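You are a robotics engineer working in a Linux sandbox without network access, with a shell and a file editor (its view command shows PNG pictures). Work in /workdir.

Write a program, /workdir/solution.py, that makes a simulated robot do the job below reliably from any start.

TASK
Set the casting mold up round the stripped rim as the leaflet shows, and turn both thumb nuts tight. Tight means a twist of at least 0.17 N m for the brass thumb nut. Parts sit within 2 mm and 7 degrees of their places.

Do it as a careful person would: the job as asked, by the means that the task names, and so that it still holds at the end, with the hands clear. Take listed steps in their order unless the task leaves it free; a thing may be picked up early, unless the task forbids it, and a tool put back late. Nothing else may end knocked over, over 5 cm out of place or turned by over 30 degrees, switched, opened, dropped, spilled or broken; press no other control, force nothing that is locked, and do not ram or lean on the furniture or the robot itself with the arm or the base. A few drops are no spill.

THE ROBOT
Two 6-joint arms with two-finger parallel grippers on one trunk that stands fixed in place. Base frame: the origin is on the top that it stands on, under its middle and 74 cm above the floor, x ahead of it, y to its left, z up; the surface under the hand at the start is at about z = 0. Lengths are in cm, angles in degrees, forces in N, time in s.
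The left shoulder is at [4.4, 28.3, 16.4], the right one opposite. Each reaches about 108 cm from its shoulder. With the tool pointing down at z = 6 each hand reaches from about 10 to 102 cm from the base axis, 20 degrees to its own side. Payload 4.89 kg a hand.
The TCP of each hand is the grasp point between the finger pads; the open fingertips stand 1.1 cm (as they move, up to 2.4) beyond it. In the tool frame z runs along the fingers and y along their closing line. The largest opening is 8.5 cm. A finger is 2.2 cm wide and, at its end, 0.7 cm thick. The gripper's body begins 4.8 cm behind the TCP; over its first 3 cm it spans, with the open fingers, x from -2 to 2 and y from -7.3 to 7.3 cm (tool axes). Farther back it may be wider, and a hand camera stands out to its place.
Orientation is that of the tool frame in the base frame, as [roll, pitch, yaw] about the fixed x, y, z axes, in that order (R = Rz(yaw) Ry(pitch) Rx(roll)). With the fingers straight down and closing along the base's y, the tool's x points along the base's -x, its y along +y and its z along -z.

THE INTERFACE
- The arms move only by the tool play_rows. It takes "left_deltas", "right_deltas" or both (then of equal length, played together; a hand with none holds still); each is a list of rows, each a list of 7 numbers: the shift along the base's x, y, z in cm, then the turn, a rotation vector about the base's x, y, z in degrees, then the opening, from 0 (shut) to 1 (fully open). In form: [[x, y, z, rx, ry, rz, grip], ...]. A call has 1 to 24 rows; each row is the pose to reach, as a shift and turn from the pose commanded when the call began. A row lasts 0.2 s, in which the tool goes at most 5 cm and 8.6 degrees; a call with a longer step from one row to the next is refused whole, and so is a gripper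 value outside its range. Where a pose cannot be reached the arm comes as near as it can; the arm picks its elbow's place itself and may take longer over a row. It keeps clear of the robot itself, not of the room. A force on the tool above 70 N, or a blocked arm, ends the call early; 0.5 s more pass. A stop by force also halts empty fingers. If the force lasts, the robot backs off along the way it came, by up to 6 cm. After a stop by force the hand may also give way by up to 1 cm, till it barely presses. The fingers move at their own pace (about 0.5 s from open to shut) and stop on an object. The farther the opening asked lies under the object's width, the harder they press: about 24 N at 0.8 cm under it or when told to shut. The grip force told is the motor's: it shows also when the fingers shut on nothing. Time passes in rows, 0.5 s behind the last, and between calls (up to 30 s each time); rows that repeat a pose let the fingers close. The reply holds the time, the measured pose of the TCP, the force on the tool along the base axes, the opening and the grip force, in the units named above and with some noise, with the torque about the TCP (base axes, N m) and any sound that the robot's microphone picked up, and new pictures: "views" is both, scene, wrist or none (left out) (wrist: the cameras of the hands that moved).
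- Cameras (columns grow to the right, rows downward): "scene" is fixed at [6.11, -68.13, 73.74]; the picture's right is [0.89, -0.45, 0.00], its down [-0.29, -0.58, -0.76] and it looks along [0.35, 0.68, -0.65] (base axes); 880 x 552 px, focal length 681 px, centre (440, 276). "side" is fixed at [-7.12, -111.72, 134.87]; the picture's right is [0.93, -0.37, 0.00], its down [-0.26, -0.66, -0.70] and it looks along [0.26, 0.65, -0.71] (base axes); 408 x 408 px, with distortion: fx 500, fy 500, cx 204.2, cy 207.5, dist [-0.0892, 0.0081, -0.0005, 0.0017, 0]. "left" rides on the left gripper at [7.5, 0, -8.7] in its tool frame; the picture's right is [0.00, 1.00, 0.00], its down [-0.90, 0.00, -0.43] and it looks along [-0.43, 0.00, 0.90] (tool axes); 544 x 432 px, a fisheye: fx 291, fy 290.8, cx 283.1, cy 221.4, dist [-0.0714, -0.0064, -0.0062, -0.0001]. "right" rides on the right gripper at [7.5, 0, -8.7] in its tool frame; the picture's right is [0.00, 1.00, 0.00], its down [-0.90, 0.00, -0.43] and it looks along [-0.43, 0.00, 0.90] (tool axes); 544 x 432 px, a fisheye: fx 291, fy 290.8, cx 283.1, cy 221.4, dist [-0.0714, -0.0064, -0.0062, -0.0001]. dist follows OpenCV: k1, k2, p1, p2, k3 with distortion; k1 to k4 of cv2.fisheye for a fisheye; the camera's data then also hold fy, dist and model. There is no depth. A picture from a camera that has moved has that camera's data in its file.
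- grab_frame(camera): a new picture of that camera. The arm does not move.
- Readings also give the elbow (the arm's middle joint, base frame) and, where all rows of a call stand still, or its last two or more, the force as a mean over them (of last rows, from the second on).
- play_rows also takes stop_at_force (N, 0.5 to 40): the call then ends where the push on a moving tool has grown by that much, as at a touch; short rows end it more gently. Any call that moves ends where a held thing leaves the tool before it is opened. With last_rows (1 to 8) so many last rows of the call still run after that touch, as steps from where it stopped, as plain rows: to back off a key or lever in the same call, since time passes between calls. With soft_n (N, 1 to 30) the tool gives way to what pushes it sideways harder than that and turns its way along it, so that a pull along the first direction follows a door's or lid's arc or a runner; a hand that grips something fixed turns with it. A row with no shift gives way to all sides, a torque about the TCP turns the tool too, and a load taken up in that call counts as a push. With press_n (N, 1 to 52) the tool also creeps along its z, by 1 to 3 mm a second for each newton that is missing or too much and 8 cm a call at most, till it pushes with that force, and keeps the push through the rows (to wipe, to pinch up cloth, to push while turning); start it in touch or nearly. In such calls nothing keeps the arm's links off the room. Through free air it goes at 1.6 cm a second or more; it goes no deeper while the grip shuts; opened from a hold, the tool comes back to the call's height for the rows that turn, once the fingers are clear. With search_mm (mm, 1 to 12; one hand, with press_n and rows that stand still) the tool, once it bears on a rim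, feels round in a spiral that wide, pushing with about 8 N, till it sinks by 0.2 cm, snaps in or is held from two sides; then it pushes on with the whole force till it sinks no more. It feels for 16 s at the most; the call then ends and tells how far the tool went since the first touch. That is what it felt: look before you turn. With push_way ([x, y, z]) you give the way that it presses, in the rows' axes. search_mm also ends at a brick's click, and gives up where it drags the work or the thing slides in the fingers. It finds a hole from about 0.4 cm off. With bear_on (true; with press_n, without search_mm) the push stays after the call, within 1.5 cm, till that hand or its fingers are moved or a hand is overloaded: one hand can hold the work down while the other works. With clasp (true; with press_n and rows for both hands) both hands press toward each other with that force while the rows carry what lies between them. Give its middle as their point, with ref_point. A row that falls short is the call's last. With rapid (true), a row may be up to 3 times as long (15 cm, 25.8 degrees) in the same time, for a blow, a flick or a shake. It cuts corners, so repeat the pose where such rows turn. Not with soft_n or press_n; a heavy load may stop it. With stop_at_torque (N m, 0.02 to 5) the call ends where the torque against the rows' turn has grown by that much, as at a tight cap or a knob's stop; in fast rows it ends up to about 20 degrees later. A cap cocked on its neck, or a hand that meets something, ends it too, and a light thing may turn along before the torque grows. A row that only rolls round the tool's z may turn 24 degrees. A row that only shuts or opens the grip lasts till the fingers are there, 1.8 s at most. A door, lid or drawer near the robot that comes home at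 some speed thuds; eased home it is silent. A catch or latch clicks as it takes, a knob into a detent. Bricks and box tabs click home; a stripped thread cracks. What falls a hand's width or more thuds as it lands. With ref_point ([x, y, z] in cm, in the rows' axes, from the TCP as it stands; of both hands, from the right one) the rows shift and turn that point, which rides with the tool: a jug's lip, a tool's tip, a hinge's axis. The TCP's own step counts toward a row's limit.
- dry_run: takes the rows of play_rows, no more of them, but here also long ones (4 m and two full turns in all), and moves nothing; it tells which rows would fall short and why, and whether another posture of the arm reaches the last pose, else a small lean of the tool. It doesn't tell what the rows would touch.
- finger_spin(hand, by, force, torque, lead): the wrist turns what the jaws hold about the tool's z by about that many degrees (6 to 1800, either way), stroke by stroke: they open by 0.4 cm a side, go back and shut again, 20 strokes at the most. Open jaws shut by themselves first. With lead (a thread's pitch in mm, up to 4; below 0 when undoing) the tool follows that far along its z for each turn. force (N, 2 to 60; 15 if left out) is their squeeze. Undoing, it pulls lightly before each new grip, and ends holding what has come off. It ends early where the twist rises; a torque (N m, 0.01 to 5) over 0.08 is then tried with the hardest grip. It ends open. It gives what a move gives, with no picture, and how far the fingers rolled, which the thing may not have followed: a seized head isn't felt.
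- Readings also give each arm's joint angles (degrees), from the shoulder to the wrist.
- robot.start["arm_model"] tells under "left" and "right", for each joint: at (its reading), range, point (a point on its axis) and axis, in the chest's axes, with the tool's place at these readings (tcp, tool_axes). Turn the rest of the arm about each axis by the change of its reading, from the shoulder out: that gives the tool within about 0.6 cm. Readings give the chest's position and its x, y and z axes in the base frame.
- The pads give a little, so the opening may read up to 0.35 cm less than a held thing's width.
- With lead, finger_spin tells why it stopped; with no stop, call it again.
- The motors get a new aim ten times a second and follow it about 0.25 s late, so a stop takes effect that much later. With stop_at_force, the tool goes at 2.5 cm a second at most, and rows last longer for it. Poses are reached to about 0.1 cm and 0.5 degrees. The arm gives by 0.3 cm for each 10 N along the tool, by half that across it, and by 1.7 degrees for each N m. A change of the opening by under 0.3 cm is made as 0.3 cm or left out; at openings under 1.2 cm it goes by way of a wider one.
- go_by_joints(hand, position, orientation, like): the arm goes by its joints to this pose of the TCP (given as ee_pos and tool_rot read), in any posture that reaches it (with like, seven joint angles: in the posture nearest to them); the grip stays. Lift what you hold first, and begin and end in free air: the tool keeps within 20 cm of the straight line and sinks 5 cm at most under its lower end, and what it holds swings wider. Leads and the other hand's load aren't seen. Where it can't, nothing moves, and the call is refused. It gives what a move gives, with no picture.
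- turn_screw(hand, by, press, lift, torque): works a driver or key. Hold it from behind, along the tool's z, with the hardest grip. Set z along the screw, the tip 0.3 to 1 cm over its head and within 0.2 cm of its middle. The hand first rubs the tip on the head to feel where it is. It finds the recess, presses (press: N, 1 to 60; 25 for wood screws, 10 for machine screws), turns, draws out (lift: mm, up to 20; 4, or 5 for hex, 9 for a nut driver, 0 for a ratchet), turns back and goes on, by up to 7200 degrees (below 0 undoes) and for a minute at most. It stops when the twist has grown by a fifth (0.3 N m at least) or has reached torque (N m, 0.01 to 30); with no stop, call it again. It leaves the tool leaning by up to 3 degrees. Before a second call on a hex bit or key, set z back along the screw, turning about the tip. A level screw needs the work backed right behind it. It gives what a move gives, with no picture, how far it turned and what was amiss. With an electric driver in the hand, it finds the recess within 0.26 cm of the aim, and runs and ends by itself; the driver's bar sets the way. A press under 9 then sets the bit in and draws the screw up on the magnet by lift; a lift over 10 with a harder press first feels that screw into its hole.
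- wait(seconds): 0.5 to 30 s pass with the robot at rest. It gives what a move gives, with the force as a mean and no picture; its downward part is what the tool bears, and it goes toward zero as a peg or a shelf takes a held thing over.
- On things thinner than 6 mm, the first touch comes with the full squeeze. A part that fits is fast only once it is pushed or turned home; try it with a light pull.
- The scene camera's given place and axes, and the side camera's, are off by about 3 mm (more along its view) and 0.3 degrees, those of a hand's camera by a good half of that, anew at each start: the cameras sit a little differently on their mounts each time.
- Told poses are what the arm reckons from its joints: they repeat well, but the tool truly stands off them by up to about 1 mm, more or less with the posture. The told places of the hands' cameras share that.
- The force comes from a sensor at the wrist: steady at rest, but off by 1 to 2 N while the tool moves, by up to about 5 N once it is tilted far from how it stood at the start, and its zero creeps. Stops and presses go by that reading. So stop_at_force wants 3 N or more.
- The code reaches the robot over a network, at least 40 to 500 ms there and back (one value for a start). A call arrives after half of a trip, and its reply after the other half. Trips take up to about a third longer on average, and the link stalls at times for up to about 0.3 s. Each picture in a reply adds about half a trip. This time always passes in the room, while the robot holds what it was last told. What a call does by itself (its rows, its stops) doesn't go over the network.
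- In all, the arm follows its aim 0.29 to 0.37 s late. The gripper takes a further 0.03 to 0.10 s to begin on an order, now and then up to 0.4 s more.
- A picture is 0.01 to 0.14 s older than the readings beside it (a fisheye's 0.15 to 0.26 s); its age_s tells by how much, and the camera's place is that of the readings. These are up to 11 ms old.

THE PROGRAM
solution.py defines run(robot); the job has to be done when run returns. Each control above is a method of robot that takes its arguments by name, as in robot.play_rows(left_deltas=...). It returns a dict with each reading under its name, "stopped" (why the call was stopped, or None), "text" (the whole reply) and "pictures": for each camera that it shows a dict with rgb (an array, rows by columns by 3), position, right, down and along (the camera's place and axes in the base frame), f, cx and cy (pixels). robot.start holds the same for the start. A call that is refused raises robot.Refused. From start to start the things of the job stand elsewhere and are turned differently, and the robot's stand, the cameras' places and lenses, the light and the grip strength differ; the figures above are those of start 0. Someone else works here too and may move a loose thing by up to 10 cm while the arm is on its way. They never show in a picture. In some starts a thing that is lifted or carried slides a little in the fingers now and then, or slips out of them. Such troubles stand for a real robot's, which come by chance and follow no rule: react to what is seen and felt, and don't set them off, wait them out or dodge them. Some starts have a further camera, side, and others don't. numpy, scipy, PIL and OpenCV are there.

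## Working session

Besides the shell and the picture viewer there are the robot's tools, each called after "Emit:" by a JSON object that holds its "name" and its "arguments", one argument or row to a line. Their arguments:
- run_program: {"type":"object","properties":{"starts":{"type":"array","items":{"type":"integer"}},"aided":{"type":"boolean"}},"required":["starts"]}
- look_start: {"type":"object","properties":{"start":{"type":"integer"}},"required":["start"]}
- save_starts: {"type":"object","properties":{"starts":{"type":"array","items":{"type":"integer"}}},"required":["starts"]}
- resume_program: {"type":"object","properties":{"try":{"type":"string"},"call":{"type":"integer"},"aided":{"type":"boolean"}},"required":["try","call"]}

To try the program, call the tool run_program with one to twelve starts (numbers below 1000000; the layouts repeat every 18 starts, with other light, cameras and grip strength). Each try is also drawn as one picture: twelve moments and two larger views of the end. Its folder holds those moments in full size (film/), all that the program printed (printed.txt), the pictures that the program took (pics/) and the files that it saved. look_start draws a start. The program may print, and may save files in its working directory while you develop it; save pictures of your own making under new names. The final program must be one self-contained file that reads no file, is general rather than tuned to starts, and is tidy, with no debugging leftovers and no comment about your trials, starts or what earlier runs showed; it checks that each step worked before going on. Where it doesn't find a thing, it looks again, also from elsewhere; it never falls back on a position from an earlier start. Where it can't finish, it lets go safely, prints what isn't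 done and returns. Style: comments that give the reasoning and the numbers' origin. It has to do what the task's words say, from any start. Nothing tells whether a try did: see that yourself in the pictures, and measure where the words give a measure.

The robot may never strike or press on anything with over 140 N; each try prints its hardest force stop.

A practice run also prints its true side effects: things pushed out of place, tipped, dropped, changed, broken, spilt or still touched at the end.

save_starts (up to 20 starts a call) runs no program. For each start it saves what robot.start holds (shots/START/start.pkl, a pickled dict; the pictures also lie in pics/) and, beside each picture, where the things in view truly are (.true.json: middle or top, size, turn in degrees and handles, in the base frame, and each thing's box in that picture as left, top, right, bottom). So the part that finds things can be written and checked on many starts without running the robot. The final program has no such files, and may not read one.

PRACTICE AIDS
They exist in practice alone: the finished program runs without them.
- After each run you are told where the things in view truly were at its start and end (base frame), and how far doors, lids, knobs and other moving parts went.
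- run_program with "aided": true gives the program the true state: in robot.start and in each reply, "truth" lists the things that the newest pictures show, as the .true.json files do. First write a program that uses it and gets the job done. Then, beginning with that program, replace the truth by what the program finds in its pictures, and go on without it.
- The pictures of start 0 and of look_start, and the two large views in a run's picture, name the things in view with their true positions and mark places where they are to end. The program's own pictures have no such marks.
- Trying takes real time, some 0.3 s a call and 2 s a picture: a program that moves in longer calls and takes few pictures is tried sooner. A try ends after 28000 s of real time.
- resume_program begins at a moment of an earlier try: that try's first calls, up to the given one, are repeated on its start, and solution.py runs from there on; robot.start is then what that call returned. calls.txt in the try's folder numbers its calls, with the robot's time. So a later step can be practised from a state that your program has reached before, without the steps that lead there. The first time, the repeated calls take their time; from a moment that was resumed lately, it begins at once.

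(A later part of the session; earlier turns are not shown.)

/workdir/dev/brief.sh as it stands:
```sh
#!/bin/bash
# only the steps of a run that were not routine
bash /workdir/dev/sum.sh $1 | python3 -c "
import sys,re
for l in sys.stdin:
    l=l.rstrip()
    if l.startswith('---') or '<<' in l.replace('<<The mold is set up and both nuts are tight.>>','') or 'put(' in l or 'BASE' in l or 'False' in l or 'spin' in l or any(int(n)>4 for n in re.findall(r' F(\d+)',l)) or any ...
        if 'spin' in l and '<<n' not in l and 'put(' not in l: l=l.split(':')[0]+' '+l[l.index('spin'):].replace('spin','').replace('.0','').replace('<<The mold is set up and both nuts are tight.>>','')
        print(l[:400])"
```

```bash
cd /workdir; bash dev/brief.sh 033 2>&1 | cut -c1-200 | head -120
```

```text
--- 033_start62
0 plate@0: mount0.79 SURVEY F2[1.36/0.76 t0] at(41.9 25.2 0.6) L w5.91 up[0.0.1.] put(45.00 25.00) touch-0.03 | F2[1.39/0.80 t0] at(45.1 25.0 0.6) L w5.91 <<INJECTED DROP at (38.37 -4.12 12.17 | 179.9
0 plate@18: F16[1.16/0.70free t55] F41[1.13/0.66free t56] at(42.9 4.1 2.9) L w1.19 up[1.0.0.] put(22.42 -17.16) touch-0.17 | F26[1.13/0.59 t90] at(22.5 -17.4 5.5) L w5.91 up[0.0.1.] put(23.00 -17.00) 
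3 rim@48: F104[1.30/0.69 t0] at(20.1 17.4 0.8) L w3.51 hand[-0.01 -0. -0.02] short0.07 | F2[1.45/0.86 t1] over0.19
5 short@62: F3[1.14/0.71 t0] at(28.7 22.5 1.0) L w5.67 hand[-0.01 -0.03 0.03] short0.32 SEARCH [-0.32 0.25 -0.65] short -0.05 False 5.67 | F2[1.31/0.77 t1] over0.02
6 short@69: F3[1.19/0.74 t0] at(25.3 22.5 1.1) L w5.67 hand[-0.09 0.03 0.33] short3.09 SEARCH [ 0.03 -0.02 -0.42] short -0.28 False 5.67 | F2[1.45/0.92 t1] over0.03
7 long@76: F35[1.24/0.68 t0] at(35.5 22.5 1.0) L w0.49 <<INJECTED DROP at (41.49 -3.94 15.67 | 179.8 -0.1 89.3)>> <<long wall: dropped on purpose>>
7 long@79: F50[1.36/0.87free t95] F31[1.11/0.63free t93] at(35.7 12.4 1.7) L w4.4 up[1.0.0.] put(27.18 8.27) touch0.03 | F27[1.31/0.81free t89] F32[1.09/0.62free t87] at(26.7 13.4 1.7) L w3.43 up[0.1.
7 long@91: F28[1.19/0.70free t90] at(22.0 12.9 1.7) L w4.4 up[1.0.0.] put(22.69 9.77) touch-0.09 | F2[1.40/0.84 t90] at(22.7 9.6 5.4) L w0.51 up[0.0.1.] put(25.00 5.00) touch0.08 | F2[1.38/0.82 t0] at
8 long@104: F45[1.23/0.79free t1] at(32.1 22.5 1.0) L w0.51 <<INJECTED DROP at (34.81 -3.84 13.46 | 179.7 -0.7 88.9)>> <<long wall: dropped on purpose>>
8 long@107: F7[1.42/0.83 t90] F37[1.29/0.70 t90] at(27.6 4.0 0.9) L w3.51 up[1.0.0.] <<long wall: the fingers didn't get it>>
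8 long@113: F2[1.31/0.72 t90] at(27.6 4.1 0.9) L w4.35 up[1.0.0.] put(22.81 8.23) touch0.10 | F2[1.35/0.80 t90] at(22.8 8.4 5.4) L w0.51 up[0.0.1.] put(25.00 8.00) touch0.12 | F2[1.41/0.82 t0] at(25.0
10 nut@133 1050 1050 62T 20T | F2[1.18/0.71 t2] over05
11 nut@143 1050 1050 79T 8T | F138[1.15/0.66 t0] over02 
--- 033_start63
0 plate@0: mount0.85 SURVEY F2[1.34/0.75 t0] at(43.1 11.8 0.5) L w5.92 <<INJECTED DROP at (38.30 -9.00 12.17 | -179.9 0.0 89.7)>> <<plate: dropped on purpose>>
0 plate@15: F19[1.19/0.71free t36] F26[1.21/0.74free t35] at(40.7 2.1 3.4) L w5.92 hand[-0.04 0.08 -0.02] short-0.03 | F2[1.41/0.81 t0] over0.07
3 rim@39: F2[1.49/0.91 t0] at(13.4 8.2 0.1) L w3.52 <<rim: the left hand: stopped in row 6 (left hand): the held thing left the tool; the commanded pose is now the >>
5 short@59: F3[1.16/0.82 t0] at(28.7 17.6 1.0) L w5.68 <<INJECTED DROP at (38.42 -3.66 15.24 | -180.0 -0.1 -90.2)>> <<short wall: dropped on purpose>>
5 short@62: F15[1.54/0.94 t0] F2[1.42/0.80 t0] at(26.8 -1.9 0.6) L w5.68 hand[-0.02 -0.04 -0.01] short-0.02 | F2[1.47/0.93 t1] over0.00
9 frame@93: F2[1.32/0.86 t0] at(42.9 -32.0 0.6) L w8.2 <<INJECTED DROP at (39.88 -16.66 11.94 | -179.9 0.3 89.5)>> <<frame: dropped on purpose>>
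9 frame@96: F6[1.35/0.88 t0] F2[1.32/0.87 t0] at(42.1 -27.4 0.6) L w8.2 <<frame: the left hand: stopped in row 11 (left hand): the held thing left the tool; the commanded pose is now t>>
9 frame@102: F45[1.33/0.87free t5] F29[1.31/0.87free t4] at(39.2 -12.1 6.2) L w8.2 hand[-0.03 0.06 -0.01] short0.09 | F2[1.42/0.90 t0] over0.04
10 nut@112 1050 1050 78T 450 60 332T 450 0T | F2[1.28/0.84 t1] over0.10
11 nut@122 1050 1050 100T 450 8T | F2[1.26/0.84 t2] over01 
--- 033_start64
2 dome@26: F33[1.11/0.61 t0] at(24.0 3.0 0.6) L w1.4 hand[-0.05 0.01 -0.09] short0.01 | F2[1.50/0.88 t1] over0.05
3 rim@33: F2[1.40/0.79 t0] at(29.5 5.8 0.8) L w3.56 <<INJECTED DROP at (38.33 -3.57 10.43 | -179.7 0.1 -90.1)>> <<rim: dropped on purpose>>
3 rim@36: F82[1.42/0.94free t153] F90[1.40/0.90free t152] at(31.7 -5.8 3.1) L w3.52 up[1.0.0.] put(24.34 -3.61) touch-0.06 | F2[1.27/0.70 t90] at(24.2 -3.4 2.3) L w3.56 up[0.0.1.] put(25.00 -2.00) tou
5 short@59: F39[1.09/0.73free t4] at(31.8 23.2 1.7) L w4.96 <<short wall: the fingers didn't get it>>
5 short@62: F35[1.01/0.64 t0] at(32.0 23.6 1.0) <<short wall: a finger met something on the way down>>
5 short@65: F3[1.08/0.71 t0] at(32.0 23.7 1.0) <<nudge (32.05 28.52 4.78 | 180.0 0.0 180.0) (32.05 15.52 4.78 | 180.0 0.0 180.0)>>
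5 short@68: F36[1.24/0.77 t0] F44[1.35/0.85 t0] at(25.1 22.5 1.1) L w5.68 hand[-0.06 0.03 -0. ] short3.22 SEARCH [ 0.05 -0.06 -0.63] short -0.07 True 5.68 | F2[1.32/0.76 t1] over0.04
7 long@85: F3[1.29/0.77 t0] at(35.4 22.5 1.0) L w0.48 <<INJECTED DROP at (40.71 -0.19 15.53 | -179.7 -0.4 89.5)>> <<long wall: dropped on purpose>>
7 long@88: F12[1.49/0.90 t90] F2[1.31/0.72 t90] at(38.7 11.1 0.9) L w4.28 up[1.0.0.] <<long wall: it slipped out of the fingers>>
7 long@94: F2[1.31/0.73 t90] at(38.8 11.1 0.9) L w4.36 up[1.0.0.] put(22.80 8.06) touch0.04 | F2[1.29/0.70 t90] at(22.8 8.2 5.4) L w0.52 up[0.0.1.] put(25.00 8.00) touch0.47 | F36[1.34/0.86free t92] F
8 long@113: SURVEY F33[1.30/0.80free t92] at(31.7 9.4 1.0) L w3.68 up[1.0.0.] <<long wall: the fingers didn't get it>>
8 long@123: F4[1.33/0.83free t91] at(32.2 9.4 1.0) L w4.36 up[1.0.0.] <<long wall: it slipped out of the fingers>>
8 long@126: F2[1.40/0.81 t90] at(28.2 9.5 0.9) L w4.36 up[1.0.0.] put(22.80 8.14) touch0.06 | F2[1.30/0.72 t90] at(22.9 8.3 5.4) L w0.52 up[0.0.1.] put(25.00 8.00) touch0.02 | F2[1.40/0.79 t0] at(25.0
8 long@135: SURVEY F2[1.32/0.73 t90] at(25.5 6.8 0.9) L w4.4 up[1.0.0.] put(22.57 3.33) touch0.09 | F2[1.35/0.76 t90] at(22.5 3.4 5.4) L w0.52 up[0.0.1.] put(25.00 8.00) touch-0.02 | F2[1.53/0.92 t0] 
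10 nut@162 1050 1050 102T 450 0T | F2[1.20/0.74 t2] over07
11 nut@172 1050 1050 102T 450 19T | F2[1.22/0.77 t2] over03 
--- 033_start65
2 dome@26: F8[1.10/0.64 t0] at(11.9 0.2 0.0) L w1.4 hand[ 0.01 -0.01 0.17] short-0.16 | F2[1.47/0.85 t1] over0.06
4 cone@40: F2[1.46/0.87 t0] at(30.0 12.2 0.6) L w2.37 <<INJECTED DROP at (34.11 2.54 12.67 | 179.9 0.0 -98.5)>> <<cone: dropped on purpose>>
4 cone@43: F28[1.37/0.80 t80] F2[1.39/0.80 t80] at(29.8 12.2 1.3) L w2.31 up[0.0.1.] put(25.00 -0.00) touch-0.01 | F2[1.41/0.85 t0] at(25.0 -0.1 0.6) L w2.31 <<cone: the left hand: stopped in row 8 (l
4 cone@52: F29[1.31/0.74 t80] F50[1.24/0.67 t80] at(33.3 -3.9 1.4) L w2.31 up[0.0.1.] put(25.00 -4.00) touch-0.07 | F2[1.41/0.83 t0] at(25.0 -4.0 0.7) L w2.31 hand[ 0. 0.04 -0.03] short0.10 | F2[1.29/
5 short@65: F3[1.23/0.81 t0] at(28.7 22.5 0.9) L w5.67 hand[ 0.04 -0. 0.08] short3.02 SEARCH [-0.15 0.16 -0.72] short 0.02 False 5.67 | F2[1.34/0.75 t1] over0.03
8 long@86: F3[1.45/0.90 t0] at(32.1 22.5 1.0) L w0.47 <<INJECTED DROP at (34.57 -0.19 13.50 | 179.8 -0.3 90.2)>> <<long wall: dropped on purpose>>
8 long@89: F12[1.43/0.89 t0] F2[1.49/0.89 t0] at(33.4 10.7 0.6) L w0.47 hand[ 0. 0.05 -0.01] short0.00 | F2[1.38/0.82 t1] over0.01
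9 frame@99: F2[1.27/0.80 t0] at(42.9 -27.0 0.6) L w8.19 <<INJECTED DROP at (39.00 -7.71 12.04 | 179.6 0.4 90.0)>> <<frame: dropped on purpose>>
9 frame@102: F45[1.15/0.74free t5] F37[1.15/0.75free t5] at(41.4 -19.6 1.2) L w8.19 hand[ 0.02 0.03 -0.04] short-0.01 | F2[1.24/0.74 t0] over0.03
10 nut@112: F2[1.32/0.81 t0] at(19.1 7.6 0.6) L w2.47 <<nut: it slipped out of the fingers>>
10 nut@115 1050 1050 78T 450 20T | F2[1.21/0.75 t2] over09
11 nut@125 1050 1050 78T 450 46T | F2[1.21/0.78 t2] over08 
--- 033_start66
0 plate@0: mount0.84 SURVEY F2[1.45/0.85 t0] at(44.3 14.6 0.5) L w5.93 <<INJECTED DROP at (38.26 -4.04 12.17 | 180.0 0.1 90.1)>> <<plate: dropped on purpose>>
0 plate@15: F34[1.29/0.81free t26] at(38.3 -2.6 3.8) L w5.93 up[0.0.1.] put(25.00 -0.00) touch-0.15 | F2[1.42/0.82 t0] at(25.1 0.0 0.5) L w5.93 hand[-0.05 0.06 -0.06] short3.94 SEARCH [-0.02 -0. -0.15
3 rim@39: F101[1.36/0.91free t14] at(17.1 -15.1 0.6) L w3.51 hand[0.01 0.03 0.08] short0.18 | F2[1.44/0.92 t1] over0.15
6 short@60: F3[1.23/0.90 t0] at(25.2 22.6 1.0) L w5.69 <<INJECTED DROP at (37.29 -6.66 15.33 | 179.9 -0.2 97.4)>> <<short wall: dropped on purpose>>
6 short@63: F9[1.50/0.91 t90] F2[1.39/0.81 t90] at(25.5 -2.2 0.9) L w5.69 up[0.0.1.] put(25.00 -1.00) touch-0.02 | F2[1.27/0.74 t0] at(25.0 -0.9 0.6) L w5.69 hand[-0.05 0.08 -0. ] short2.87 SEARCH [-0
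7 long@76: F3[1.21/0.83 t0] at(35.5 22.6 1.0) L w0.47 <<INJECTED DROP at (38.06 11.06 15.49 | 179.9 0.2 89.5)>> <<long wall: dropped on purpose>>
7 long@79: F17[1.30/0.96 t0] F4[1.29/0.89 t0] at(35.4 22.5 1.0) L w0.47 hand[0.03 0.04 1.03] short-0.27 | F2[1.31/0.79 t1] over0.01
10 nut@103 1050 1050 80T 445 0T | F2[1.35/0.85 t2] over0.12
11 nut@113 1050 1050 80T 450 1T | F2[1.36/0.90 t1] over03 
--- 033_start67
2 dome@26: F2[1.48/0.90 t0] at(20.3 11.3 0.6) L w1.41 <<INJECTED DROP at (30.33 3.83 12.48 | 179.9 0.2 167.2)>> <<dome: dropped on purpose>>
4 cone@51: F62[1.23/0.64 t0] at(22.7 -11.8 0.7) R w2.35 hand[-0. -0.03 -0.08] short0.12 | F2[1.31/0.83 t0] over0.09
7 long@72: F3[1.43/0.94 t0] at(35.4 22.4 1.0) R w0.48 <<INJECTED DROP at (38.92 7.26 15.56 | 179.9 -0.1 89.5)>> <<long wall: dropped on purpose>>
7 long@75: F13[1.35/0.82 t180] F3[1.49/0.94 t180] at(36.5 18.7 6.4) R w0.48 hand[-0.07 -0.05 0.26] short-0.25 | F2[1.36/0.85 t1] over0.00
10 nut@99 1050 1050 178T 450 1T | F2[1.33/0.86 t1] over0.12
11 nut@109: F34[1.23/0.69 t0] at(33.6 -30.2 0.6) R w2.48 <<INJECTED DROP at (36.92 -16.48 13.33 | -179.7 0.2 120.4)>> <<nut: dropped on purpose>>
11 nut@112 1050 1050 79T 450 0T | F2[1.37/0.85 t1] over08 
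--- 033_start68
5 short@47: F3[1.25/0.82 t0] at(28.6 22.5 1.0) L w5.7 <<INJECTED DROP at (35.87 6.51 15.35 | 179.7 0.2 -112.4)>> <<short wall: dropped on purpose>>
5 short@50: F12[1.37/0.84 t0] F2[1.40/0.80 t0] at(33.5 11.7 0.6) L w5.7 hand[-0.03 -0.02 0. ] short3.14 SEARCH [-0.18 0.1 -0.77] short 0.07 False 5.7 | F2[1.46/0.90 t2] over0.01
6 short@60: F3[1.28/0.82 t0] at(25.2 22.4 1.0) L w5.7 <<INJECTED DROP at (38.31 -9.35 15.26 | 179.9 0.3 90.6)>> <<short wall: dropped on purpose>>
6 short@63: F13[1.48/0.89 t90] F2[1.50/0.92 t90] at(22.2 -8.6 0.9) L w5.7 up[0.0.1.] put(23.00 -10.00) touch-0.01 | F2[1.39/0.82 t0] at(23.0 -10.0 0.6) L w5.7 hand[-0.1 0.04 0.05] short-0.07 | F2[1.44
8 long@83: F3[1.42/0.88 t0] at(32.0 22.5 1.0) L w0.48 <<INJECTED DROP at (34.92 -4.00 13.54 | 179.7 0.4 90.5)>> <<long wall: dropped on purpose>>
8 long@86: F42[1.30/0.89free t170] F39[1.40/0.92free t170] at(33.6 7.4 5.7) L w0.48 hand[-0.01 0.05 -0.01] short0.00 | F2[1.47/0.94 t1] over0.00
10 nut@103 1050 1050 77T 45T | F2[1.30/0.84 t1] over0.12
11 nut@113 1050 1050 78T 22T | F2[1.19/0.79 t2] over03 
--- 033_start69
0 plate@0: mount0.84 SURVEY F2[1.42/0.84 t0] at(43.3 10.8 0.6) L w5.92 <<INJECTED DROP at (40.74 3.41 12.21 | 180.0 0.2 144.9)>> <<plate: dropped on purpose>>
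0 plate@15: F6[1.38/0.82 t180] F54[0.98/0.52free t171] at(44.1 8.9 2.6) L w5.0 up[1.0.0.] <<plate: the fingers didn't get it>>
0 plate@21: F4[1.43/0.87 t180] F2[1.41/0.85 t180] at(44.4 17.9 2.4) L w5.92 up[-0.-0.-1.] put(45.00 25.00) touch-0.04 | F14[1.37/0.81 t180] at(45.1 25.0 2.4) L w5.92 up[1.0.0.] put(43.50 20.68) touch0
4 cone@61: F2[1.41/0.82 t80] at(17.6 0.5 0.8) L w2.31 up[0.984807750.0.17364818] put(22.58 0.96) touch-0.00 | F2[1.32/0.73 t80] at(22.6 1.0 1.3) L w2.31 up[0.0.1.] put(21.00 1.00) touch0.23 | F2[1.40/
8 long@95: F3[1.44/0.87 t0] at(32.0 22.5 1.0) L w0.48 <<INJECTED DROP at (34.62 -0.20 13.59 | -179.9 -0.4 90.2)>> <<long wall: dropped on purpose>>
8 long@98: F25[1.38/0.96 t0] F2[1.52/0.94 t0] at(33.4 10.5 0.6) L w0.48 hand[-0.08 0.05 0.29] short-0.23 | F2[1.49/0.96 t1] over0.00
9 frame@108: F2[1.34/0.87 t0] at(42.8 -27.0 0.7) L w8.19 <<INJECTED DROP at (38.33 -3.98 12.02 | -179.8 -0.2 90.0)>> <<frame: dropped on purpose>>
9 frame@111: F47[1.25/0.88free t153] F51[1.29/0.90free t153] at(39.5 -13.4 5.1) L w8.19 hand[-0.07 0.03 -0.02] short0.08 | F2[1.36/0.86 t0] over0.02
10 nut@121 1050 1050 62T 20T | F2[1.36/0.87 t1] over0.12
11 nut@131 1050 1050 62T 332T | F2[1.32/0.85 t1] over03 
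```

```bash
cd /workdir; sed -n 1,420p solution.py
```

```text
"""Set the casting mold up round the rim as the leaflet shows, and turn both thumb nuts tight.

The leaflet's order is: the green plate into the base, the two domes, the rim and the cone onto its pins, the two
short and the two long walls into the posts' slots, the frame over the studs, and the nuts onto these.

The table is first looked over with a hand's camera, and every thing is measured by fitting its edges to the
pictures. Then one rule is followed till all is done: look closely at the part that is next, and make the one move
that it needs. If it sits in its place, the step is done. If it can be gripped the right way up, it is put in.
Otherwise it is turned over, set down elsewhere or pushed into the open. So each step is checked by eye before the
next begins, and a part that was moved or has slipped out of the fingers is treated like any other.
"""

import collections
import copy
import functools
import itertools
import re
import typing

import cv2
import numpy as np
from scipy import ndimage
from scipy.spatial import ConvexHull
from scipy.spatial.transform import Rotation

# ---------------------------------------------------------------------------
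# Geometry (cm and degrees throughout)
# ---------------------------------------------------------------------------

X, Y, Z = np.eye(3)


def unit(v):
    return v / (np.linalg.norm(v, axis=-1, keepdims=True) + 1e-12)


def turn(vector):
    """The rotation matrix of a rotation vector."""
    return Rotation.from_rotvec(vector, degrees=True).as_matrix()


def turn_vector(matrix):
    return Rotation.from_matrix(matrix).as_rotvec(degrees=True)


def angle(a, b):
    return np.degrees(np.arctan2(np.linalg.norm(np.cross(a, b)), np.dot(a, b)))


def swing(a, b):
    """The smallest rotation that takes direction a to direction b."""
    axis = np.cross(a, b) + 1e-9 * np.cross(a, (0.6, 0.8, 0))      # opposite directions have no axis of their own
    return turn(axis / (np.linalg.norm(axis) + 1e-30) * angle(a, b))


def apart(a, b):
    """The distance of two points as seen from above."""
    return np.linalg.norm(a[:2] - b[:2])


def heading(v):
    return np.degrees(np.arctan2(v[1], v[0]))


def wrap(a):
    return (a + 180) % 360 - 180


class Pose:
    """A rigid placement: p -> R p + t."""

    def __init__(self, t=(0, 0, 0), R=np.eye(3)):
        self.t, self.R = np.array(t, float), np.array(R, float)

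    def __call__(self, points):
        return np.asarray(points) @ self.R.T + self.t

    def __matmul__(self, other):
        return Pose(self(other.t), self.R @ other.R)

    def inv(self):
        return Pose(-self.t @ self.R, self.R.T)

    def shifted(self, shift):
        return Pose(self.t + shift, self.R)

    def at_height(self, z):
        return Pose((*self.t[:2], z), self.R)

    def turned(self, R, about):
        return Pose(about + R @ (self.t - about), R @ self.R)

    @property
    def tilt(self):
        return angle(self.R[:, 2], Z)


def level(x, y, z, yaw=0.0):
    return Pose((x, y, z), turn(yaw * Z))


class Solid:
    """A convex body, kept as its planes, its triangles and points along its edges."""

    def __init__(self, corners, spacing=0.6):
        corners = np.array(corners, float)
        hull = ConvexHull(corners)
        planes = np.unique(hull.equations.round(5), axis=0)
        self.normals, self.offsets = planes[:, :3], planes[:, 3]
        self.triangles, self.facing = corners[hull.simplices], hull.equations[:, :3]
        pairs = sorted({tuple(sorted((s[i], s[i - 1]))) for s in hull.simplices for i in range(3)})
        self.points = np.vstack([corners] + [
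            np.linspace(a, b, int(np.linalg.norm(a - b) / spacing) + 2)[1:-1] for a, b in corners[np.array(pairs)]])
        self.middle = corners.mean(0)
        self.radius = np.linalg.norm(corners - self.middle, axis=1).max()

    def distance(self, points, stretch=1.0):
        """How far points lie outside (at least); below zero inside. Gaps along z count stretch times."""
        weights = np.where(abs(self.normals[:, 2]) > 0.99, stretch, 1)
        return ((points @ self.normals.T + self.offsets) * weights).max(1)

    def entry(self, eye, rays):
        """How far rays from eye go till they enter it. It is taken a little small, not to hide its own edges."""
        rate = rays @ self.normals.T
        rate[np.abs(rate) < 1e-9] = 1e-9
        cut = -(self.normals @ eye + self.offsets + 0.015) / rate
        enter, leave = np.where(rate < 0, cut, 0).max(1), np.where(rate > 0, cut, np.inf).min(1)
        return np.where(enter < leave, enter, np.inf)


def rectangle(x0, x1, y0, y1):
    return np.array([[x0, y0], [x1, y0], [x1, y1], [x0, y1]], float)


def polygon(x, y, radius, n, start=0.0):
    a = np.radians(start + np.arange(n) * 360 / n)
    return np.c_[x + radius * np.cos(a), y + radius * np.sin(a)]


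def at_height(outline, z):
    return np.c_[outline, np.full(len(outline), float(z))]


def prism(outline, z0, z1, spacing=0.6):
    return Solid(np.vstack([at_height(outline, z0), at_height(outline, z1)]), spacing)


class Shape:
    """What a thing looks like (edges) and the room it takes (solids), in its own axes.

    The origin is the middle of its underside and z is up when it is in place.
    """

    def __init__(self, size):
        self.size = np.array(size, float)
        self.face, self.face_height = [], size[2]     # its outline from above, then those of its windows
        self.middle = Z * size[2] / 2
        self.solids, self.lathes = [], []
        self.points, self.tangents = np.zeros((0, 3)), np.zeros((0, 3))

    def cloud(self):
        return np.vstack([solid.points for solid in self.solids])

    def skin(self):
        """Points spread evenly over its surface, and the outward directions there."""
        triangles = np.vstack([solid.triangles for solid in self.solids])
        facing = np.vstack([solid.facing for solid in self.solids])
        areas = np.linalg.norm(np.cross(*(triangles[:, 1:] - triangles[:, :1]).swapaxes(0, 1)), axis=1).cumsum()
        count = int(min(50 + areas[-1], 220))
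        chosen = np.searchsorted(areas, (np.arange(count) + 0.5) / count * areas[-1])
        points = (np.random.default_rng(0).dirichlet((1, 1, 1), count)[..., None] * triangles[chosen]).sum(1)
        outside = np.all([solid.distance(points) > -0.01 for solid in self.solids], 0)
        return points[outside], facing[chosen][outside]

    def add(self, points, tangents):
        self.points = np.vstack([self.points, points])
        self.tangents = np.vstack([self.tangents, np.broadcast_to(tangents, points.shape)])

    def line(self, a, b, spacing=0.25, trim=0.12):
        self.add(*along_line(np.array(a, float), np.array(b, float), spacing, trim))

    def loop(self, outline, z, **options):
        corners = at_height(outline, z)
        for a, b in zip(corners, np.roll(corners, 1, 0)):
            self.line(a, b, **options)

    def uprights(self, outline, z0, z1, **options):
        for x, y in outline:
            self.line((x, y, z0), (x, y, z1), **options)

    def ring(self, x, y, z, radius):
        out = at_height(polygon(0, 0, 1, max(10, int(radius * 40))), 0)
        self.add(out * radius + (x, y, z), np.cross(Z, out))

    def lathe(self, x, y, *pieces):
        """A round body from convex pieces of its profile, each [(radius, z), ...] upward."""
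        for piece in pieces:
            self.solids.append(Solid(np.vstack([at_height(polygon(x, y, r, 12), z) for r, z in piece]), 1.0))
        profile = [p for piece in pieces for p in piece]
        profile = [p for i, p in enumerate(profile) if i == 0 or p != profile[i - 1]]
        self.lathes.append((np.array([x, y, 0.0]), np.array([(0, profile[0][1]), *profile, (0, profile[-1][1])])))

    def edges(self, eye):
        """Points and directions of the edges that may show from eye."""
        found = [(self.points, self.tangents)]
        for centre, profile in self.lathes:
            found += [(p + centre, t) for p, t in lathe_edges(profile, eye - centre)]
        return np.vstack([p for p, _ in found]), np.vstack([t for _, t in found])


def along_line(a, b, spacing, trim):
    length = np.linalg.norm(b - a)
    end = min(trim / length, 0.5)
    points = a + np.linspace(end, 1 - end, int(max(length - 2 * trim, 0) / spacing + 1.5))[:, None] * (b - a)
    return points, np.tile((b - a) / length, (len(points), 1))


def lathe_edges(profile, eye):
    """The outline of a round body as seen from eye, and its sharp rings."""
    normals = unit(np.diff(profile, axis=0)[:, ::-1] * (1, -1))
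    away, bearing = np.hypot(*eye[:2]) + 1e-9, np.arctan2(eye[1], eye[0])
    for (r, z), below, above in zip(profile[1:-1], normals, normals[1:]):
        out = at_height(polygon(0, 0, 1, max(10, int(r * 45))), 0)
        sight = np.c_[out @ eye - r, np.full(len(out), eye[2] - z)]
        front_below, front_above = sight @ below > 0, sight @ above > 0
        sharp = below @ above < 0.5
        keep = (front_below | front_above) if sharp else (front_below != front_above)
        yield (out * r + z * Z)[keep], np.cross(Z, out)[keep]
    for (r0, z0), (r1, z1), (nr, nz) in zip(profile, profile[1:], normals):
        cosine = (r0 - nz * (eye[2] - z0) / nr) / away if abs(nr) > 1e-6 else 2
        if abs(cosine) < 1:
            for a in (bearing + np.arccos(cosine), bearing - np.arccos(cosine)):
                out = np.array([np.cos(a), np.sin(a), 0])
                yield along_line(out * r0 + z0 * Z, out * r1 + z1 * Z, 0.15, 0.1)


class Body:
    """A shape at a pose."""

    def __init__(self, shape, pose):
        self.shape, self.pose = shape, pose

    @property
    def middle(self):
        return self.pose(self.shape.middle)

    def points(self):
        return self.pose(self.shape.cloud)

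    def entry(self, eye, rays):
        eye, rays = self.pose.inv()(eye), rays @ self.pose.R
        ranges = np.full(len(rays), np.inf)
        for solid in self.shape.solids:
            to = solid.middle - eye
            near = to @ to - (rays @ to) ** 2 < solid.radius ** 2
            if near.any():
                ranges[near] = np.minimum(ranges[near], solid.entry(eye, rays[near]))
        return ranges

    def distance(self, points, limit, stretch=1.0):
        """The least distance of points from it, or limit if that is smaller."""
        points, cloud, margin = self.pose.inv()(points), self.shape.cloud, max(limit, 0)
        points = points[((points > cloud.min(0) - margin) & (points < cloud.max(0) + margin)).all(1)]
        for solid in self.shape.solids if len(points) else ():
            limit = min(limit, solid.distance(points, stretch).min())
        return limit


def block(outline, z0, z1, spacing):
    shape = Shape((0, 0, z1))
    shape.solids.append(prism(outline, z0, z1, spacing))
    shape.loop(outline, z1, spacing=spacing)
    return Body(shape, Pose())


def clearance(movers, bodies, limit, stretch=1.0):
    """The least gap between movers and the bodies or the table, or limit if that is smaller."""
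    for mover in movers:
        points = mover.points()
        limit = min(limit, stretch * points[:, 2].min())
        for body in bodies:
            others = body.points()
            if (others.min(0) < points.max(0) + limit).all() and (points.min(0) < others.max(0) + limit).all():
                limit = mover.distance(others, body.distance(points, limit, stretch), stretch)
    return limit


# ---------------------------------------------------------------------------
# The kit and the gripper. Sizes were measured on the parts, in close pictures
# and by touch. The mold's x runs from the domes' end to the cone's end.
# ---------------------------------------------------------------------------

SLAB_TOP, POST_TOP, WALL_TOP, STUD_TOP = 1.2, 5.2, 5.6, 7.8
PLATE_THICK, PIN_HIGH, FRAME_THICK = 1.2, 0.6, 0.8
STUD_X = 7.0
DOME_PINS, RIM_PIN, CONE_PIN = ((-3.2, 1.8), (-3.2, -1.8)), (-0.4, 0.0), (3.1, 0.0)
STAND_SLOTS, STAND_FLOOR = (-5.1, -1.7, 1.7, 5.1), 0.4
BOARD_THICK = 0.6


def base_shape():
    shape = Shape((17.2, 10.0, STUD_TOP))
    slab = rectangle(-8.57, 8.57, -4.97, 4.97)
    shape.face, shape.face_height = [slab], SLAB_TOP
    shape.loop(slab, SLAB_TOP, spacing=0.35)
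    shape.solids.append(prism(slab, 0, SLAB_TOP, 1.0))
    post = np.array([[4.4, 2.4], [5.0, 2.4], [5.0, 2.9], [5.6, 2.9], [5.6, 2.4], [6.2, 2.4],
                     [6.2, 4.2], [4.4, 4.2], [4.4, 3.6], [4.9, 3.6], [4.9, 3.0], [4.4, 3.0]])
    for sx in (1, -1):
        for sy in (1, -1):
            shape.loop(post * (sx, sy), POST_TOP, spacing=0.28, trim=0.15)
            shape.uprights(post[[0, 1, 4, 5, 6, 7, 8, 11]] * (sx, sy), SLAB_TOP, POST_TOP, spacing=0.6, trim=0.3)
            for piece in ((4.4, 5.0, 2.4, 3.0), (5.6, 6.2, 2.4, 4.2), (4.4, 6.2, 3.6, 4.2), (4.9, 6.2, 2.9, 4.2)):
                shape.solids.append(prism(rectangle(*piece) * (sx, sy), SLAB_TOP, POST_TOP, 1.0))
        spacer = polygon(sx * STUD_X, 0, 0.65, 6, 30)
        shape.loop(spacer, WALL_TOP)
        shape.solids.append(prism(spacer, SLAB_TOP, WALL_TOP, 1.0))
        shape.lathe(sx * STUD_X, 0, [(0.29, WALL_TOP), (0.29, STUD_TOP)])
    return shape


def plate_shape():
    shape = Shape((9.9, 5.9, PLATE_THICK))
    corner = np.array([[4.95, 2.35], [4.35, 2.35], [4.35, 2.95]])
    outline = np.vstack([corner, corner[::-1] * (-1, 1), -corner, corner[::-1] * (1, -1)])
    shape.face = [outline]
    shape.loop(outline, PLATE_THICK)
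    shape.loop(outline, 0, spacing=0.4)
    shape.solids += [prism(rectangle(-4.95, 4.95, -2.35, 2.35), 0, PLATE_THICK),
                     prism(rectangle(-4.35, 4.35, -2.95, 2.95), 0, PLATE_THICK)]
    for x, y in (*DOME_PINS, RIM_PIN, CONE_PIN):
        shape.lathe(x, y, [(0.22, PLATE_THICK), (0.22, PLATE_THICK + PIN_HIGH)])
    return shape


def wall_shape(length):
    shape = Shape((length, 0.5, 4.4))
    outline = rectangle(-length / 2, length / 2, -0.25, 0.25)
    shape.loop(outline, 4.4, spacing=0.15)
    shape.loop(outline, 0, spacing=0.15)
    shape.uprights(outline, 0, 4.4, spacing=0.2)
    shape.solids.append(prism(outline, 0, 4.4))
    return shape


def frame_shape():
    shape = Shape((16.0, 8.2, FRAME_THICK))
    outline, window = shape.face = rectangle(-8, 8, -4.1, 4.1), rectangle(-4.8, 4.8, -2.8, 2.8)
    for z in (0, FRAME_THICK):
        shape.loop(outline, z, spacing=0.3, trim=0.6)
        shape.loop(window, z, spacing=0.3)
    for s in (1, -1):
        for z in (0, FRAME_THICK):
            shape.ring(s * STUD_X, 0, z, 0.38)
        shape.solids += [prism(rectangle(4.8, 8, -4.1, 4.1) * s, 0, FRAME_THICK),
                         prism(rectangle(-8, 8, 2.8, 4.1) * s, 0, FRAME_THICK)]
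    return shape


def round_shape(*pieces, rings=()):
    radius, height = max(r for piece in pieces for r, _ in piece), pieces[-1][-1][1]
    shape = Shape((2 * radius, 2 * radius, height))
    shape.face = [polygon(0, 0, radius, 24)]
    shape.lathe(0, 0, *pieces)
    for ring, z in rings:
        shape.ring(0, 0, z, ring)
    return shape


def stand_shape():
    """The walls' stand: its slots run along x, like the walls in it."""
    shape = Shape((11.6, 12.8, 1.4))
    outline = rectangle(-5.8, 5.8, -6.4, 6.4)
    shape.face = [outline]
    shape.loop(outline, 1.4, spacing=0.4)
    shape.solids.append(prism(outline, 0, STAND_FLOOR, 1.0))
    ends = [-6.4, *(y + side for y in STAND_SLOTS for side in (-0.3, 0.3)), 6.4]
    shape.solids += [prism(rectangle(-5.8, 5.8, *rib), 0, 1.4, 1.0) for rib in zip(ends[::2], ends[1::2])]
    return shape


def leaflet_shape():
    """The leaflet leans back along x. From above, only the strip along its foot shows true."""
    shape = Shape((27, 42, 27))
    shape.face, shape.face_height = [rectangle(0, 3, -21, 21)], 0
    shape.solids += [Solid([(x, y, z) for x, z in ((0, 0), (13.7, 27), (27, 0)) for y in (-21, 21)], 2.0),
                     prism(rectangle(0, 27, -21, 21), -0.2, 0, 10.0)]
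    return shape


BASE, STAND, LEAFLET = base_shape(), stand_shape(), leaflet_shape()
PLATE, FRAME, SHORT_WALL, LONG_WALL = plate_shape(), frame_shape(), wall_shape(5.7), wall_shape(9.7)
DOME = round_shape([(0.7, 0), (0.7, 0.95), (0.66, 1.17), (0.55, 1.37), (0.37, 1.52), (0.12, 1.61)])
CONE = round_shape([(0.72, 0), (0.72, 1.0)], [(0.72, 1.0), (1.2, 2.4), (1.2, 3.2)])
# The rim's lip and hub show on its spoked side only.
RIM = round_shape([(1.8, 0), (1.8, 1.8)], rings=[(0.3, 0), (0.3, 1.8), (0.6, 1.8), (1.6, 1.8)])
NUT = round_shape([(0.7, 0), (0.7, 0.4)], [(1.22, 0.4), (1.22, 1.4)], rings=[(0.31, 0), (0.31, 1.4)])
ROUND, WALLS, ON_PINS = (CONE, RIM, NUT, DOME), (LONG_WALL, SHORT_WALL), (DOME, RIM, CONE)

FULL_OPEN = 8.53


def fingertip(opening):
    """How far the fingertips stand beyond the TCP; they swing on a linkage."""
    return np.interp(opening, (0, 1.4, 2.5, 3.6, 5.0, 6.0, 7.0, 8.1, 8.53),
                     (2.38, 2.39, 2.36, 2.28, 2.08, 1.88, 1.60, 1.22, 1.07))


@functools.cache
def gripper_shape(opening, camera):
    """The hand in the tool's axes: pads, links, body, flange, a box, and the camera with 0.7 to spare."""
    shape = Shape((0, 0, 0))
    inner, tip = opening / 2, fingertip(opening)
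    root = tip - 3.75
    for s in (1, -1):
        links = [(1.3, inner, root), (1.3, inner + 1.4, root), (1.3, inner + 3.1, root - 0.8),
                 (1.3, 6.3 + 0.03 * opening, -6.2 - 0.3 * opening), (1.9, 3.7, -9.0), (1.9, 0.6, -9.0),
                 (1.9, 0.4 + 0.45 * inner, root - 2.6)]
```

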